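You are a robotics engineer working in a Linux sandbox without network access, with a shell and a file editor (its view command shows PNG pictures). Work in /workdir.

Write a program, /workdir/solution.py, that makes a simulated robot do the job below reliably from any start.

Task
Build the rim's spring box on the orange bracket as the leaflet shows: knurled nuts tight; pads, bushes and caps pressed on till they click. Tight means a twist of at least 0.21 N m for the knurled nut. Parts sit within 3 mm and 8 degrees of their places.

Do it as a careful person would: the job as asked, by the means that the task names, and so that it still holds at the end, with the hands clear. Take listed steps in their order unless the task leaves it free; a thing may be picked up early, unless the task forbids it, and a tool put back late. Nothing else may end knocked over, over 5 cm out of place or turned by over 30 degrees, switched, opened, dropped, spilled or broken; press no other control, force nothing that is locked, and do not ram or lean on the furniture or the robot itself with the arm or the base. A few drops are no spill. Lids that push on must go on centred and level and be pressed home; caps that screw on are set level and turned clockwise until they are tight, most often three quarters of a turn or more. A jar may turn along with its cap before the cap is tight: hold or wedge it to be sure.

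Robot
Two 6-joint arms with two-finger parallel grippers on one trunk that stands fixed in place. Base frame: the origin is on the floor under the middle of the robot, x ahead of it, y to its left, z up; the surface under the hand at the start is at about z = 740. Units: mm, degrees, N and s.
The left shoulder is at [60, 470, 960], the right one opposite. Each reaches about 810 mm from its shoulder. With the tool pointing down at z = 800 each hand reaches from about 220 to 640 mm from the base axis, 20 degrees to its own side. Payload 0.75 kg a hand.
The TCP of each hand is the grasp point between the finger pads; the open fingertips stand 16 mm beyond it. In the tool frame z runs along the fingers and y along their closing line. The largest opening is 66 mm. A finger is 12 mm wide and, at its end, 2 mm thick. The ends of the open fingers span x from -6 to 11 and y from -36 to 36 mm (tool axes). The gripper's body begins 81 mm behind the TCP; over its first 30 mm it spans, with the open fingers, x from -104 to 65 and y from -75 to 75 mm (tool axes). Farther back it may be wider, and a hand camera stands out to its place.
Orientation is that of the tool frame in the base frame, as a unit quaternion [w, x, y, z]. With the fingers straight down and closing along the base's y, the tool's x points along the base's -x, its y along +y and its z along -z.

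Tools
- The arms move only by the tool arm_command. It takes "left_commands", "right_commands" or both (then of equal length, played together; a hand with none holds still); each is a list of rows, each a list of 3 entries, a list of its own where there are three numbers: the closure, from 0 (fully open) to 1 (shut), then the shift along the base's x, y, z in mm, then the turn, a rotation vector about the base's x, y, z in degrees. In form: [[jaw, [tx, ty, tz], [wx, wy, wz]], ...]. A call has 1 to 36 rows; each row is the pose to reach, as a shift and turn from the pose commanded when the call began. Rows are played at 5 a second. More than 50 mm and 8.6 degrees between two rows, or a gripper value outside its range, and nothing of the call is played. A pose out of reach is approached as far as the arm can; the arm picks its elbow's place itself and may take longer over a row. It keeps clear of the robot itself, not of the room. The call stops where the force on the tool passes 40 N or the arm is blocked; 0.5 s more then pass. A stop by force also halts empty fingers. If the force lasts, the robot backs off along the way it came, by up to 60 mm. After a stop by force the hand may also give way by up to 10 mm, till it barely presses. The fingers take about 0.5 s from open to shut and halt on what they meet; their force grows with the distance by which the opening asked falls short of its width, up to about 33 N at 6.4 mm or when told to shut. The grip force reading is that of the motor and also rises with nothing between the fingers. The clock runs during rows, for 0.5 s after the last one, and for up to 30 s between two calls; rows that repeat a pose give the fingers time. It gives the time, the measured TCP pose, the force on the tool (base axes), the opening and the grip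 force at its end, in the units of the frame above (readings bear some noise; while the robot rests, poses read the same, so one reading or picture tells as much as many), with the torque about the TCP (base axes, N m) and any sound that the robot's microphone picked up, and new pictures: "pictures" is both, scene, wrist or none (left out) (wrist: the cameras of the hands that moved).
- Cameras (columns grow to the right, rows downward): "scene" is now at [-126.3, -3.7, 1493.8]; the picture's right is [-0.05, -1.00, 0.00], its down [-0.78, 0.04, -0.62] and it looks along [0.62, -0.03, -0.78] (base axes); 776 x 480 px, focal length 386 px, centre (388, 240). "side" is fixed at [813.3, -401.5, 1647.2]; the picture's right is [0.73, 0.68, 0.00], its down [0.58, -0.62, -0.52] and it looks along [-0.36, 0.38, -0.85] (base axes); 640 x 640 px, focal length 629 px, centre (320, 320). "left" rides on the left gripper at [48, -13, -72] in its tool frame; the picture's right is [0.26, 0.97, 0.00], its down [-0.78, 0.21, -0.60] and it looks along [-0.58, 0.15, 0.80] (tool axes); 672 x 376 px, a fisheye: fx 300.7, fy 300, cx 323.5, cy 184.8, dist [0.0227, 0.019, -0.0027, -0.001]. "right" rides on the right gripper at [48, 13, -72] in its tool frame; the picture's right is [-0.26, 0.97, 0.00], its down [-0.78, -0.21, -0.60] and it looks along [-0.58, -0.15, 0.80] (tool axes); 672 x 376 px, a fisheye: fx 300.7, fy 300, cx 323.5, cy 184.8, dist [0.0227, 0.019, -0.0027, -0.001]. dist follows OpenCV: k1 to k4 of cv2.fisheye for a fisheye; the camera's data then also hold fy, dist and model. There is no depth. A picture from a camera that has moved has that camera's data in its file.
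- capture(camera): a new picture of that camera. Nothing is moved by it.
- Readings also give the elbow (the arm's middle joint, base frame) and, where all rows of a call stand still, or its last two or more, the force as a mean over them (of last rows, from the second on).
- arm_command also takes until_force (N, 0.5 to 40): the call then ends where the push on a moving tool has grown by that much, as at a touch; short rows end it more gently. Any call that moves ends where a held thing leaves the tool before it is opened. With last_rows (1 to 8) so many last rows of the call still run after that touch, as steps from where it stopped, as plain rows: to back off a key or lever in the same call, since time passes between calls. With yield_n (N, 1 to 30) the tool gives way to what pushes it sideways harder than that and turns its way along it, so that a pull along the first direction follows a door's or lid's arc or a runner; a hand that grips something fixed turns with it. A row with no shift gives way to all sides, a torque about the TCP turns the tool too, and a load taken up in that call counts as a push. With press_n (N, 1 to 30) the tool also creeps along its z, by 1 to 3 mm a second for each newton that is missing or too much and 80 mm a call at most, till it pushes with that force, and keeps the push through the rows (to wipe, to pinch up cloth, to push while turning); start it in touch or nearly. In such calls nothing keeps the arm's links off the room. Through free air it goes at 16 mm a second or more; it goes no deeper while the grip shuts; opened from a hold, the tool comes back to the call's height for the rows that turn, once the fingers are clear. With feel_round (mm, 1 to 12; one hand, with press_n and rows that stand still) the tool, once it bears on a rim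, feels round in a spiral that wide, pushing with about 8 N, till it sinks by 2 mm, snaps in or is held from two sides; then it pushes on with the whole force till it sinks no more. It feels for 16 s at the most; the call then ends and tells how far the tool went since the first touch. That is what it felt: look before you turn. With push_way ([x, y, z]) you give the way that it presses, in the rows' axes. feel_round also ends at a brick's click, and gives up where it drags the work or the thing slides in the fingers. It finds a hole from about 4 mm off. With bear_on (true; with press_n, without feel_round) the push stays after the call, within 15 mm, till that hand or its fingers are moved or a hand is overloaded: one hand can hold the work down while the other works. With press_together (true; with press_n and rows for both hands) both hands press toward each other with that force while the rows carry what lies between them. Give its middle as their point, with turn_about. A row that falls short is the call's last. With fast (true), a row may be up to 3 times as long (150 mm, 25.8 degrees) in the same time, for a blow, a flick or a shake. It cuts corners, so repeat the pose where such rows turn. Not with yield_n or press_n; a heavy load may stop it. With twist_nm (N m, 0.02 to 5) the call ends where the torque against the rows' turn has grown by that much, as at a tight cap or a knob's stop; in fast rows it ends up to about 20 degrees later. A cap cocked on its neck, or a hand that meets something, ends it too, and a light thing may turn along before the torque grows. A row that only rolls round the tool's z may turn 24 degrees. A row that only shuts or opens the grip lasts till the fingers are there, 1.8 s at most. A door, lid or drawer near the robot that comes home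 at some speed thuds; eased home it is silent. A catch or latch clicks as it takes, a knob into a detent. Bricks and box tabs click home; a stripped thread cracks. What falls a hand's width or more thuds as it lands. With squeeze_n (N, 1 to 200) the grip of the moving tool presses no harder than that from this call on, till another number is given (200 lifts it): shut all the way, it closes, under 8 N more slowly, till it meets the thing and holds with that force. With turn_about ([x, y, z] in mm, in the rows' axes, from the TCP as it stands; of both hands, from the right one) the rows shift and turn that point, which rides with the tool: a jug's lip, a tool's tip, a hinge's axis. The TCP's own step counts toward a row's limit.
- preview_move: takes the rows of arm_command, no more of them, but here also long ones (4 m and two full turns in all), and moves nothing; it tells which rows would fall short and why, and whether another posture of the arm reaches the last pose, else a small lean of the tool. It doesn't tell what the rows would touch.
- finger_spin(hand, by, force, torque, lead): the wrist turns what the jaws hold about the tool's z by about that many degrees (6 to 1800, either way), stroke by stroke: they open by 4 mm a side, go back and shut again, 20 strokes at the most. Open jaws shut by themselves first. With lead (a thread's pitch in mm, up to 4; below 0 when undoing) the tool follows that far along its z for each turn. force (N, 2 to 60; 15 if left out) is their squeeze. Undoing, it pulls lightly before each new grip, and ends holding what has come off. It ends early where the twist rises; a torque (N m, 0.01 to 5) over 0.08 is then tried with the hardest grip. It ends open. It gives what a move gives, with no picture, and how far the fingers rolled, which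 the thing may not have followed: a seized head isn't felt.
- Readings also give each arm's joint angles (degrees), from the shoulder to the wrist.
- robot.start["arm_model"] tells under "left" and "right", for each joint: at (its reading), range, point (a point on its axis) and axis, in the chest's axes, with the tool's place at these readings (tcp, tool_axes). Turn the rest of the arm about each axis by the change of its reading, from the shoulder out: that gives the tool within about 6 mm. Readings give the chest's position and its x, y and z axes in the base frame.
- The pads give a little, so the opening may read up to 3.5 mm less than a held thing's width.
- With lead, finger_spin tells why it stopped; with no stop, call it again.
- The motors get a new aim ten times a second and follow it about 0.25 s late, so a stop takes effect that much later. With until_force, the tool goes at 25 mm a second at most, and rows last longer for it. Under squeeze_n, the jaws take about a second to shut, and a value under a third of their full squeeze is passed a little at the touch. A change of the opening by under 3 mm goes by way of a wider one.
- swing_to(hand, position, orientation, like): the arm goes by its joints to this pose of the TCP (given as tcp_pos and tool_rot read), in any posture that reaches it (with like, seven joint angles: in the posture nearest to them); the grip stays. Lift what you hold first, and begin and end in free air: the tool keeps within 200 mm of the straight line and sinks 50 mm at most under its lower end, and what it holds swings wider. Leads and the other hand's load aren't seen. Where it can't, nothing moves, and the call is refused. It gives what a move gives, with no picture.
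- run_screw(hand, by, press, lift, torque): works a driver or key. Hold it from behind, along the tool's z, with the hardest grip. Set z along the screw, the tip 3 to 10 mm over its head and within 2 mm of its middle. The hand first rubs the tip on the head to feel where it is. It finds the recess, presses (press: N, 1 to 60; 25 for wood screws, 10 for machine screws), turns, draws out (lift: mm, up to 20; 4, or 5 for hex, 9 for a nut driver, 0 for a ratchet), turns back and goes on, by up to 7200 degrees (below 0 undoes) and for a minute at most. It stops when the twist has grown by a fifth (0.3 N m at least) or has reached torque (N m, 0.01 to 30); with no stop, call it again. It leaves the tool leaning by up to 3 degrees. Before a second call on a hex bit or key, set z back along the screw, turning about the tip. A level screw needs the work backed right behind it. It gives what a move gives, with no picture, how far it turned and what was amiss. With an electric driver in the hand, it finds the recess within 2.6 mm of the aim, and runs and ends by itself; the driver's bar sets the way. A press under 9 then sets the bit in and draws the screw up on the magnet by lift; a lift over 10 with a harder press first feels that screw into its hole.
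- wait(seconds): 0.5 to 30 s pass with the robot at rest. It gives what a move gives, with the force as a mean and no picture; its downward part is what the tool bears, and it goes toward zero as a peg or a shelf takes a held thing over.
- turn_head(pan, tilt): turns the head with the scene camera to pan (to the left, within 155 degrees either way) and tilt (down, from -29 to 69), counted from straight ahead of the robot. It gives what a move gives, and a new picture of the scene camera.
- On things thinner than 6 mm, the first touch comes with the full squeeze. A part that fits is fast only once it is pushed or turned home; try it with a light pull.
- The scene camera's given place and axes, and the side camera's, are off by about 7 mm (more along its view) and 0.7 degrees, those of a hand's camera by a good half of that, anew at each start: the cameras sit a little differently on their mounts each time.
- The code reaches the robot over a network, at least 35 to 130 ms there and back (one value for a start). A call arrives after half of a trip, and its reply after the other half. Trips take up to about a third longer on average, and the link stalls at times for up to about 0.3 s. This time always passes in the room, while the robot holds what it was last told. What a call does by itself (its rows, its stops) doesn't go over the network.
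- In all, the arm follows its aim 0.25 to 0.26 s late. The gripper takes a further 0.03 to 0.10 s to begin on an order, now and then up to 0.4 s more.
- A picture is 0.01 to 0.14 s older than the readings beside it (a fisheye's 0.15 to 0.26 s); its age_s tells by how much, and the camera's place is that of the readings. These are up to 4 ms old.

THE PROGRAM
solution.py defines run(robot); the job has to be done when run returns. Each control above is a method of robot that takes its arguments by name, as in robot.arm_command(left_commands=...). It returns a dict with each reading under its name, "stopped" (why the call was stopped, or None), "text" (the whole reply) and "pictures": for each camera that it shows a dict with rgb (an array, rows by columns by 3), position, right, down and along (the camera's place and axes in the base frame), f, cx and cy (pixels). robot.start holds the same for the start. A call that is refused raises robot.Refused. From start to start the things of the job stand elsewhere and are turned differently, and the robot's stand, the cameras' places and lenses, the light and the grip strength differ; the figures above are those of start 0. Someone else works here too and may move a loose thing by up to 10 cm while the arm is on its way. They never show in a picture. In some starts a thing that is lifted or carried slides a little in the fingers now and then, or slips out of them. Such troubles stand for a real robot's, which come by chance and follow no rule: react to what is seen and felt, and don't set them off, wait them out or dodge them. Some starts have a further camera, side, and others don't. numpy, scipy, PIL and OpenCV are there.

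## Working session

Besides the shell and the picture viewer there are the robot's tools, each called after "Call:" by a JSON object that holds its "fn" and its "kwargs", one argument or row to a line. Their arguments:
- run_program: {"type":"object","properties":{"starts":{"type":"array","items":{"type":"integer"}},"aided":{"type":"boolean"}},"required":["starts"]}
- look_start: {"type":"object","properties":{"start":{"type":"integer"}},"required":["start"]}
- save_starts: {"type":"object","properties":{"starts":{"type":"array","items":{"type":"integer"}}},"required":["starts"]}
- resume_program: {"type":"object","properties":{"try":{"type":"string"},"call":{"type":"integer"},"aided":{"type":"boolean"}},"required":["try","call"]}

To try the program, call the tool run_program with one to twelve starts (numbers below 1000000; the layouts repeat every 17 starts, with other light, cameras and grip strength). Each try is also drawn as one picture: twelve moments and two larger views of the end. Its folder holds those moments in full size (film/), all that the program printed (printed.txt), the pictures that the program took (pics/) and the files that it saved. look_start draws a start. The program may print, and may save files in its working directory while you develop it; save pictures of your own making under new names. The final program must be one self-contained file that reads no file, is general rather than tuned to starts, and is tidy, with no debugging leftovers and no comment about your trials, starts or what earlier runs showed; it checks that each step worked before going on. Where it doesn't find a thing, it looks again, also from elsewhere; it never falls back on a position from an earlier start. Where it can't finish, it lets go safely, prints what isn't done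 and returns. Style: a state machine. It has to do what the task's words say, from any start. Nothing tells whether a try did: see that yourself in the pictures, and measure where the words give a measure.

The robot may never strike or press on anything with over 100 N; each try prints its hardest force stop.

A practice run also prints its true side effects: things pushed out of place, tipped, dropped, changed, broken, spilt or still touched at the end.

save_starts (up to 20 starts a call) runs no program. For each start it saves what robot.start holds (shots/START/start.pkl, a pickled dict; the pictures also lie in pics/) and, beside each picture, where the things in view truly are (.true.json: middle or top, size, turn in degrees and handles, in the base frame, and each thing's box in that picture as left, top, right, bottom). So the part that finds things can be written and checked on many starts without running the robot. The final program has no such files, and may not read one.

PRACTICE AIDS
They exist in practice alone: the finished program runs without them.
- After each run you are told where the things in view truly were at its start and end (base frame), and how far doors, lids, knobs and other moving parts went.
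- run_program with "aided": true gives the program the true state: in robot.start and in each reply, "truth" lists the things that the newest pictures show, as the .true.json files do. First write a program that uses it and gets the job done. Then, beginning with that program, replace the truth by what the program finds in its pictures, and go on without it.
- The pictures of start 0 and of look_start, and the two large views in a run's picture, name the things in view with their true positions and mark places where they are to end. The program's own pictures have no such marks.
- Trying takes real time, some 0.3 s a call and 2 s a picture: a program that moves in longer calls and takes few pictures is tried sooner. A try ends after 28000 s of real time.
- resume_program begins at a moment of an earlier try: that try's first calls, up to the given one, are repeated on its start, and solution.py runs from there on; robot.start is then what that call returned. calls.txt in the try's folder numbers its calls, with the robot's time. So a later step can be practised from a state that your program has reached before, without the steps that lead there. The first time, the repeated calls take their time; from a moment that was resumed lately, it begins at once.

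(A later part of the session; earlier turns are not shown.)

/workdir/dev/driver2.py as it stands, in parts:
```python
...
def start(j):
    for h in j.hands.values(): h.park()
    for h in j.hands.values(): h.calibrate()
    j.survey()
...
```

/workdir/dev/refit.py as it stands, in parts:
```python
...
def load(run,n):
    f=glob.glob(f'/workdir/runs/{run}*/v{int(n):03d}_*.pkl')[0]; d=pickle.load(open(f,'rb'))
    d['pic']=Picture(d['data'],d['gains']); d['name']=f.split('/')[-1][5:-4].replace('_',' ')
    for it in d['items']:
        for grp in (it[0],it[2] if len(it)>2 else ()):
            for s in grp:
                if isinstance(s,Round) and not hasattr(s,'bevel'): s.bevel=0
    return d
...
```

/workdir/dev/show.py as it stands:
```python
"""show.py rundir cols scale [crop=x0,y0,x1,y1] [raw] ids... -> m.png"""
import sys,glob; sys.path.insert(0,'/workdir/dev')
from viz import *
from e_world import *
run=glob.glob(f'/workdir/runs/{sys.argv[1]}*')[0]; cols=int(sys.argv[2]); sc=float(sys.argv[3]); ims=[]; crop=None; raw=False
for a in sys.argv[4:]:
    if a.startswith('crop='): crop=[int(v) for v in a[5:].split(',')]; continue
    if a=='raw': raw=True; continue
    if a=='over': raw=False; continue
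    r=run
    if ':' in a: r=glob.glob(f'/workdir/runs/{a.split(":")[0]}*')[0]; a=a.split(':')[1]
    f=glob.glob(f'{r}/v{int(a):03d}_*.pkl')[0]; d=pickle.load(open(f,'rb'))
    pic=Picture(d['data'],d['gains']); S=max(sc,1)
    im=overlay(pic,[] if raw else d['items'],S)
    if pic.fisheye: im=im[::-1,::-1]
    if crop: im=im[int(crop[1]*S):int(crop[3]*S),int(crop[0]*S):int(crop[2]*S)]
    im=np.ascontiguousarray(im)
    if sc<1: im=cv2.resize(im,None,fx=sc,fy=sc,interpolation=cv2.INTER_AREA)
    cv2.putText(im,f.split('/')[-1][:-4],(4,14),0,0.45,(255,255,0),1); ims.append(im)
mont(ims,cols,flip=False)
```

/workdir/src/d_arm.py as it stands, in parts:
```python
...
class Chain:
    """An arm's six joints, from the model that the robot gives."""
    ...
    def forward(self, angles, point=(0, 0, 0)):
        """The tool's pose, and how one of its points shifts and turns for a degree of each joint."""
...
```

```bash
cd /workdir; W=170 ./L 042 "STEP 20" "survey|settle|play| part |sight |in hand| off " | head -90
```

```text
562 ==== STEP 20
564 roll -92 q [60.9 44. 44.6 1.8 85.1 -90.5] [0.09, -0.14, 0.01] [-4.4, -8.5, -1.1] 33.1
565 roll 160 q [61.8 43.3 47.9 -1.3 82. 70.8] [0.14, -0.06, 0.02] [-0.4, -2.6, -2.4] 33.1
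566 roll 20 q [61.9 43.3 46.4 -1.6 83.6 90.7] [0.07, 0.01, 0.03] [-2.9, -4.0, -1.5] 33.1
566 true up [-3.5 -1.5] [-0.4, -1.64] [-0.5 -1.8 1.6 -2.1 -0.4 1.]
567 roll -1 q [61.8 43.4 46.4 -1.6 83.5 90.4] [0.08, -0.09, 0.0] [-2.8, -5.1, -2.1] 33.1
568 roll -160 q [61.9 43.3 46. -1.8 83.7 -69.7] [0.11, 0.05, -0.01] [-3.8, -6.1, -1.0] 33.1
569 roll -20 q [61.9 43.4 45.8 -1.8 83.9 -89.9] [0.13, -0.02, -0.01] [-1.8, -4.2, -0.5] 33.1
569 true up [-0.1 0.3] [-0.09, 0.06] [-0.5 -1.7 1.4 -2.1 -0.2 1.1]
570 roll 92 q [62. 43.6 45.6 -1.8 84.1 2.1] [-0.11, 0.05, 0.02] [1.0, 0.2, 1.6] 33.1
570 hold nut tool [0. 0. 54.] [4]
576 gap 26.4 32.6
578 place [0. -0.1 60.] 3
582 line up 1.3 8.5 [0.2 0.2 -0.1]
586 line up 0.7 6.1 [0.2 -0.1 -0.2]
587 dip [-0.3 0.2 22.3] [-2.2, -6.9, 0.6]
588 push 5 1.3 [0. -0.5 20.3] [0.1 0.7 -0.2] [-1.1, -3.4, 1.3]
589 feed 8.0 [0.4 -0.4 11.4] [-0.1 -0.1 -0.1] [7.3, 12.0, -0.6]
590 push 4 0.0 [0.4 -0.6 9.6] [0. -0.4 -0.2] [7.4, 11.7, 0.0]
591 push 4 -2.3 [-3. -0.7 8.4] [0. 0.2 -0.] [-2.3, -3.7, -2.3]
592 push 4 -1.6 [-3. -0.7 8.5] [-0.1 0.2 -0.] [-1.6, -3.9, -1.6]
593 push 4 5.4 [-2.8 -0.6 7.3] [-0. 0.1 -0.] [4.6, 7.6, 5.4]
594 push 4 4.1 [-2.8 -0.6 7.3] [-0. 0.1 -0.] [-0.7, -0.9, 4.1]
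595 push 4 9.3 [-2.7 -0.7 7.3] [-0. 0.1 -0.] [4.6, 6.8, 9.3]
596 at [-0.1 -0.4 7.2 0. 0.1 0.3]
597 roll 149 q [61.5 49.2 52.7 0.8 76.5 149.6] [-0.09, 0.14, 0.02] [5.6, 9.5, 4.2] 26.2
599 NUT [22.1 27.6 89.5 1.2 -0.2 0.] 0.81 tips [21.6 30.5 92.9]
600 roll -150 q [61.5 49.7 53. 0.8 77.8 0.4] [0.02, 0.0, 0.01] [-1.9, -2.8, 0.4] 44.4
601 NUT [22.1 27.9 85.5 0.3 -0. 0.] 0.59 tips [19.6 25.5 86.8]
601 miss [2.4 2.3 1.7 1. -0.2 -0.]
605 roll -150 q [61.2 49.4 53.9 1.4 75.8 -149.5] [-0.01, -0.01, 0.02] [0.0, 0.8, 1.3] 44.4
607 roll 160 q [61.1 50. 53. 1.3 76.6 9.5] [0.09, -0.29, 0.04] [-2.2, -3.5, 0.2] 26.1
608 roll 140 q [60.9 49.5 54.2 1.8 76. 149.6] [-0.07, 0.1, 0.04] [0.4, 1.8, 2.9] 26.1
609 open [60.9 49.7 53.8 1.9 76.4 149.6] [-0.15, 0.03, 0.0]
610 roll -150 q [61.1 49.9 52.7 1.3 77.4 0.5] [0.15, -0.03, 0.0] [-4.5, -7.7, 0.4] 44.4
611 NUT [21.9 27.6 86.6 0.3 -0. -0.] 0.62 tips [22.9 28.4 86.8]
611 miss [-1.1 -0.5 2.8 0.2 -0.5 -0.]
614 roll -150 q [61.5 49.3 56. 0.8 74.5 -149.5] [-0.15, 0.02, 0.02] [3.9, 7.3, -1.9] 44.4
616 roll 160 q [61. 50.1 53.8 1.2 77. 9.5] [0.0, 0.11, 0.07] [1.9, 0.2, -5.9] 26.8
617 roll 140 q [60.7 49.5 55.7 1.4 75.5 149.5] [-0.19, 0.06, 0.09] [2.0, 3.1, 2.9] 26.8
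618 open [61.1 49.3 55.8 1.7 75.2 149.6] [-0.14, 0.06, 0.06]
619 roll -150 q [61.4 49.5 53.4 1.3 77.4 0.5] [0.04, -0.05, 0.0] [-2.6, -3.3, 1.6] 43.8
620 NUT [23.3 29. 92.6 -0.7 0.2 0.] 0.24 tips [20. 31.7 86.2]
620 miss [1.7 -3.9 9.4 0.6 -0.5 -0.]
622 roll -150 q [61.2 48.1 57.5 0.2 74.3 -149.2] [-0.11, 0.07, -0.03] [3.3, 7.4, -1.3] 43.8
624 roll 160 q [60.6 49.1 55.9 0.8 76.9 9.7] [0.26, 0.03, 0.08] [-1.6, -7.0, -6.0] 26.1
625 roll 140 q [60.4 47.8 58.5 1.6 74.3 149.1] [-0.16, 0.17, 0.07] [2.3, 3.2, -0.4] 26.2
626 open [60.7 47.8 58.4 1.5 73.8 149.9] [-0.16, -0.01, -0.02]
627 roll -150 q [60.9 48.3 54.9 1.1 77.4 0.7] [-0.14, 0.13, -0.05] [-0.3, 1.3, 1.0] 44.4
628 NUT [21.2 27.3 99.1 -0.6 1.1 0.] 0.36 tips [22. 32.3 91.]
628 miss [-0.4 -4.5 11.1 1. -0.2 -0.]
635 roll -150 q [60.8 44.7 60.4 1.3 73.3 -149.3] [-0.08, 0.02, 0.0] [4.6, 8.3, -1.7] 44.4
637 roll 160 q [60.3 45.8 56.8 1.9 77.7 9.9] [0.08, -0.13, -0.02] [-3.6, -8.6, -4.5] 9.2
638 roll 140 q [59.9 44. 60.5 2.8 73.9 148.8] [-0.16, 0.11, 0.15] [0.5, 0.4, 0.9] 9.2
639 open [60. 44. 60.5 3.1 73.1 149.4] [0.05, 0.05, 0.01]
640 roll -150 q [60.4 45.5 56.1 2.1 78.2 0.7] [0.15, -0.05, 0.0] [-4.3, -7.5, -0.7] 44.3
641 NUT [21.6 27.8 87.7 -2.4 1.5 0.] 0.73 tips [21.3 31.2 111.9]
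641 miss [0.2 -3.2 -21.2 -0.3 -0.6 -0.]
644 roll -151 q [60.9 44.4 63.5 0.9 69.6 -148.9] [0.11, -0.09, 0.01] [2.6, 3.9, -2.2] 44.3
646 roll 160 q [60.1 46.5 59.4 1.7 74.8 9.6] [-0.01, -0.1, 0.04] [-1.3, -5.6, -3.3] 26.7
647 roll 140 q [59.6 44. 64.3 2.9 69.7 149.1] [-0.23, 0.17, 0.01] [2.4, 1.1, 1.7] 26.7
648 open [60. 44. 64. 2.9 69.2 149.5] [-0.11, 0.12, -0.02]
649 roll -150 q [60.4 45.7 58.3 1.9 75.5 0.6] [0.11, -0.08, -0.03] [-4.3, -5.4, -0.7] 43.8
650 NUT [22. 28.3 85.3 -2.1 1.2 -0.] 0.73 tips [21.2 33.6 99.1]
650 miss [-0.1 -5.6 -10.8 -0.3 -0.5 -0.]
653 roll -150 q [60.9 44.3 66.6 0.1 66.7 -149.1] [0.0, -0.03, 0.03] [4.5, 8.2, -3.0] 43.8
655 roll 160 q [59.8 46.3 62.2 1. 72.6 9.5] [0.07, -0.26, 0.05] [-1.8, -6.4, -8.3] 26.3
656 roll 140 q [59.4 43.6 67.6 2.1 66.9 148.9] [-0.27, 0.15, 0.05] [1.2, 1.2, 2.1] 26.3
657 open [60. 43.6 67.4 2.2 66.6 149.3] [-0.11, 0.09, 0.02]
658 roll -150 q [60.4 45.6 61.3 1. 73.5 0.7] [0.14, -0.02, -0.03] [-4.6, -7.8, -0.5] 44.2
659 NUT [21.7 28.2 90.8 -0.6 -1.4 -0.] 0.31 tips [17.9 30.5 84.7]
659 miss [3.8 -3.4 9.1 0.8 0.7 -0.]
662 roll -150 q [60.3 42.1 67.4 0.3 67.2 -148.2] [-0.15, 0.04, 0.03] [4.8, 9.0, -1.3] 44.2
664 roll 160 q [59.4 45.2 61.5 1.7 74.9 9.6] [0.19, -0.14, 0.07] [-4.7, -9.4, -5.7] 27.0
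665 roll 140 q [58.9 41.9 67.9 3.2 67.4 149.1] [-0.03, 0.19, 0.03] [1.9, 2.2, -0.2] 26.9
666 open [59.1 42. 67.7 3.2 67.4 149.3] [-0.13, 0.12, 0.01]
667 roll -150 q [59.5 44.2 60.7 1.9 75.4 0.7] [0.16, -0.01, -0.04] [-4.8, -7.5, -0.2] 43.6
668 NUT [21.9 27.9 83.2 -1.7 -1. 0.] 0.66 tips [22. 32.7 100.1]
668 miss [-1.2 -4.7 -13.9 0.3 -0.8 -0.]
670 roll -150 q [60.3 39.8 71.5 -0.3 63.4 -148.2] [0.09, -0.13, 0.0] [0.3, 1.7, -3.4] 43.6
672 roll 160 q [59.2 43. 65.2 1.4 71.5 9.3] [0.02, -0.27, 0.06] [-2.5, -6.6, -0.9] 26.2
673 roll 140 q [58.7 39.7 71.6 2.8 64. 148.6] [-0.25, 0.29, 0.0] [1.5, 0.9, 1.7] 26.2
674 open [59.1 39.7 71.6 2.8 63.6 149.1] [-0.09, 0.08, 0.0]
675 roll -150 q [59.5 42.2 64.4 1.3 71.9 0.5] [-0.04, -0.01, -0.01] [-2.6, -4.2, 0.5] 44.1
676 NUT [22.2 28.3 81.6 -1.2 -0. -0.] 0.67 tips [21.6 32.7 101.]
676 miss [-0.6 -4.4 -16.4 -1. 0.3 0.]
678 roll -150 q [60.2 41.4 72.7 -0.9 62.2 -148.] [-0.11, 0.03, 0.04] [4.1, 8.6, -2.8] 44.1
680 SAID stopped in row 10 (right hand): the torque grew by the amount asked; the commanded pose is now the measured one
680 roll 160 q [59.2 44.5 66.7 0. 70.8 -16.7] [0.14, 0.01, -0.23] [-1.6, -2.6, -0.3] 26.2
681 held [0.21, 0.03, -0.22] [59.2 44.5 66.7 0. 70.8 -16.9]
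```

```bash
cd /workdir; W=190 ./L 042 "#680\]" "survey|settle|play| part |sight |in hand| off " | head -30; python3 - <<'E'
import pickle,sys,numpy as np
sys.path.insert(0,'/workdir/src')
from g_job import *
np.set_printoptions(precision=4)
for s in (0,1,2):
    d=pickle.load(open(f'/workdir/shots/{s}/start.pkl','rb'))
    c=Chain(d['arm_model']['right'],d['chest position'])
    T,J=c.forward(c.zero); print(T[:3,2],J[3:,5],np.degrees(np.arccos(abs(T[:3,2]@J[3:,5]))),J[:3,5]*57.3)
print(d['arm_model']['right'])
E
python3 dev/show.py 042 4 0.75 crop=170,40,530,376 over $(ls runs/042_start0/ | grep nut.pkl | grep ^v | tail -16 | cut -c2-4 | head -8) >/dev/null
```

```text
680 SAID stopped in row 10 (right hand): the torque grew by the amount asked; the commanded pose is now the measured one
680 roll 160 q [59.2 44.5 66.7 0. 70.8 -16.7] [0.14, 0.01, -0.23] [-1.6, -2.6, -0.3] 26.2
681 held [0.21, 0.03, -0.22] [59.2 44.5 66.7 0. 70.8 -16.9]
682 open [59.3 44.5 66.6 -0.4 70.9 -17.9] [0.06, 0.0, -0.03]
683 roll 17 q [59.3 44.5 66.6 -0.7 71. -1.6] [0.1, -0.11, 0.0] [-2.1, -4.6, -0.5] 44.2
684 NUT [22.1 28.5 89.8 -0.5 0.1 -0.] 0.31 tips [22.3 32.4 68.1]
684 miss [-1.5 -4.9 24.7 3. 0.5 -0.1]
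689 roll -147 q [57.1 39.1 70. 5.1 70.7 -152.4] [-0.03, -0.04, 0.01] [-2.1, -3.5, 1.1] 44.2
691 roll 120 q [57.6 38.2 72.1 3.6 67.5 -32.] [0.22, -0.16, 0.05] [-1.2, -0.8, -0.3] 9.4
692 SAID stopped in row 32 (right hand): the held thing left the tool; the commanded pose is now the measured one
692 roll 120 q [58.7 39.3 69.7 2.6 71. 84.1] [-0.08, 0.12, -0.03] [1.3, 1.7, 2.1] 0.1
693 held [-0.1, 0.12, 0.0] [58.8 39.3 69.7 2.5 70.9 84.2]
694 open [58.8 39.3 69.7 2.7 71. 83.7] [0.15, -0.04, 0.01]
695 roll -84 q [58.3 39.6 68.6 4.1 72.7 -0.7] [0.06, -0.14, 0.01] [-4.4, -5.7, -0.3] 44.0
696 NUT [22. 28.2 80.8 -1.3 -0.1 0.] 0.81 tips [11.9 27.6 103.4]
698 INSPECT nut [-0.1 -0.1 1.8 -0.4 -0.3 0.] 0.78
698 CKPT 21 call 698
[-0.0096 -0.0134 -0.9999] [-0.0104 -0.0134 -0.9999] 0.044978604313928194 [-0.0269  0.0119  0.0001]
[-0.0088 -0.0126 -0.9999] [-0.0096 -0.0126 -0.9999] 0.044538221813228425 [-0.0041 -0.1111  0.0014]
[-0.0073 -0.014  -0.9999] [-0.0081 -0.014  -0.9999] 0.04489164852345985 [ 0.0301 -0.0696  0.0007]
{'at': [61.36, 22.54, 0.0, 54.89, 0.02, 103.49, 61.05], 'range': [[-175.0, 175.0], [-104.0, 70.0], [0.0, 0.0], [2.0, 178.0], [-175.0, 175.0], [-105.0, 126.0], [-175.0, 175.0]], 'point': [[60.0, -470.0, -48.1], [60.0, -470.0, 0.0], [60.0, -470.0, 0.0], [141.5, -320.8, 254.2], [235.1, -149.5, 297.7], [281.9, -63.8, 319.5], [281.0, -65.3, 214.8]], 'axis': [[0.0, 0.0, 1.0], [-0.8776, 0.4793, 0.0], [0.0, 0.0, 0.0], [-0.8776, 0.4793, 0.0], [0.4679, 0.8566, 0.2175], [-0.8777, 0.4793, 0.0004], [-0.0081, -0.014, -0.9999]], 'slides': [False, False, False, False, False, False, False], 'tcp': [280.3, -66.6, 119.8], 'tool_axes': [[-1.0, -0.0047, 0.0074], [-0.0048, 0.9999, -0.014], [-0.0073, -0.014, -0.9999]]}
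```

View /workdir/m.png

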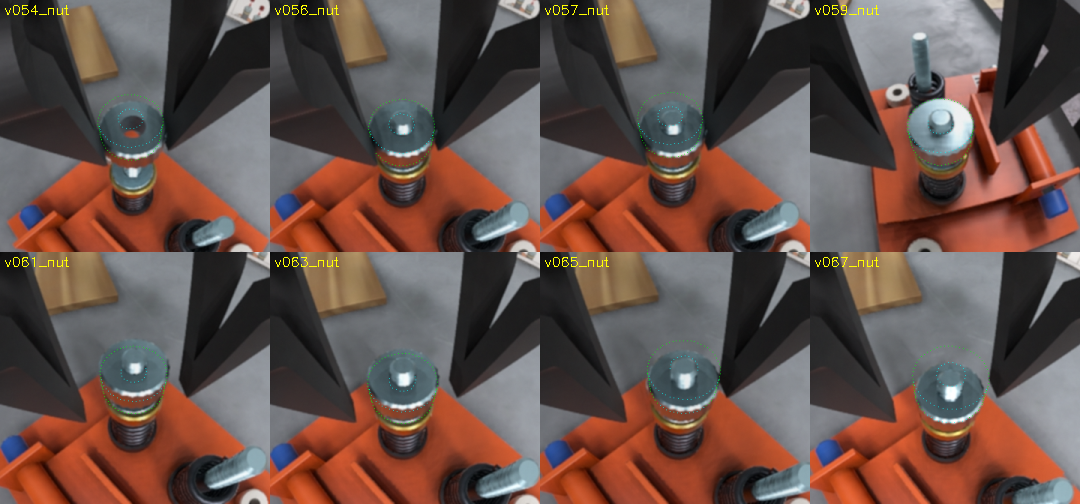

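```bash
cd /workdir
W=120 ./L 042 "#596\]" "survey|settle|play| part |in hand| off |roll|NUT|miss|open" | grep sight | cut -c1-70
```

```text
596 sight bracket [-1.2 -2.4 0.1 -0.1 -0. -0.3] share 0.72 256 v055_br
599 sight bracket [-0.6 -1.2 0.1 0.2 0.2 -0.1] share 0.65 368 v058_bra
601 sight bracket [-1.1 -2.4 0. -0.3 -0. -0.2] share 0.72 309 v060_bra
611 sight bracket [-0.6 -1.2 0.2 -0. -0.1 -0.2] share 0.76 309 v062_br
620 sight bracket [-1.7 -4.1 0.2 0. 0.2 -1.5] share 0.72 302 v064_brac
628 sight bracket [-1.6 -5.3 0.1 0.1 0.3 -3.1] share 0.68 253 v066_bra
641 sight bracket [0.3 -1.9 -0. -0.1 -0.1 -0.9] share 0.71 271 v068_br
650 sight bracket [-0.3 -3.2 -0.6 0. -0.2 -1.4] share 0.76 293 v070_br
659 sight bracket [1.3 -4.8 0.1 -0.1 0.9 -2.3] share 0.56 210 v072_bra
668 sight bracket [0.2 -3.6 0.4 0.2 -0.8 -1.9] share 0.78 297 v074_bra
676 sight bracket [1.5 -2.2 -0.4 0. -0.3 -1.6] share 0.82 317 v076_bra
684 sight bracket [0.6 -13.7 0.8 -0.2 0.3 -5.7] share 0.71 225 v078_br
696 sight bracket [1. 1.1 0.3 0. 0. -0.2] share 0.74 272 v080_bracket
698 sight bracket [-0.7 0.3 0.2 0.1 0. 0.1] share 0.88 445 v082_bracke
```

```bash
cd /workdir; for s in 0 1 2 3 4 5 6 7; do grep -B7 "left the tool" runs/037_start$s/log.txt | grep -v "stops so far" | grep -E "gap|play|left the tool|====|hold" | sed 's/sag.*\] \([0-9]*\) /\1 /; s/cmd.*q //' | cut -c1-120 | sed "s/^/$s /"; done | head -40; sed -n 1,60p runs/037_start0/solution.py | grep -n "move\|travel\|lay_down" | head
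```

```text
1 [ 112.9 #61]       play 9 [ 30.2  37.9  83.8  -0.9  56.7 -13.3] 488 [0.8, 0.7, -4.5]
1 [ 115.3 #63] SAID stopped in row 6 (right hand): the held thing left the tool; the commanded pose is now the measured on
1 [ 115.3 #63]       play 6 [ 30.3  29.9  79.2  -1.5  69.2 -13.2] 502 [-3.7, -2.3, -1.0]
1 [ 115.3 #63] EV TROUBLE 3 nut 30 up the right arm was stopped: stopped in row 6 (right hand): the held thing left the to
5 [ 121.9 #64] gap 26.5 30.0
5 [ 124.9 #66] SAID stopped in row 9 (right hand): the held thing left the tool; the commanded pose is now the measured on
5 [ 124.9 #66]       play 9 [24.3 38.9 81.8 -2.3 61.1 -1.5] 495 [-0.4, 0.0, 1.1]
5 [ 124.9 #66] EV TROUBLE 3 nut 30 lift the right arm was stopped: stopped in row 9 (right hand): the held thing left the 
5 [ 431.9 #245]       play 6 [ 22.1  29.3  80.1   3.8  69.4 -34. ] 500 [1.1, -0.4, -4.0]
5 [ 434.3 #247] SAID stopped in row 8 (left hand): the held thing left the tool; the commanded pose is now the measured on
5 [ 434.3 #247]       play 13 [ 36.7  28.8  81.9   2.5  68.2 -18.7] 494 [6.4, -3.4, -1.0]
5 [ 434.3 #247] EV TROUBLE 12 cup 200 across the left arm was stopped: stopped in row 8 (left hand): the held thing left t
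23:            stage='lift'; h.move(shifted(at,30*UP),pace=6); chk(stage)
24:            stage='up'; h.move(h.within_reach(shifted(at,120*UP))); chk(stage)
25:            stage='across'; h.move(frame((330,0,900),at[:3,:3])); chk(stage)
27:            stage='back'; h.move(h.within_reach(shifted(at,120*UP)),shifted(at,30*UP)); chk(stage)
29:            j.let_go(h,spot,site); h.move(shifted(h.pose,30*UP),pace=10)
33:            h.move(shifted(h.pose,30*UP),pace=10)
```

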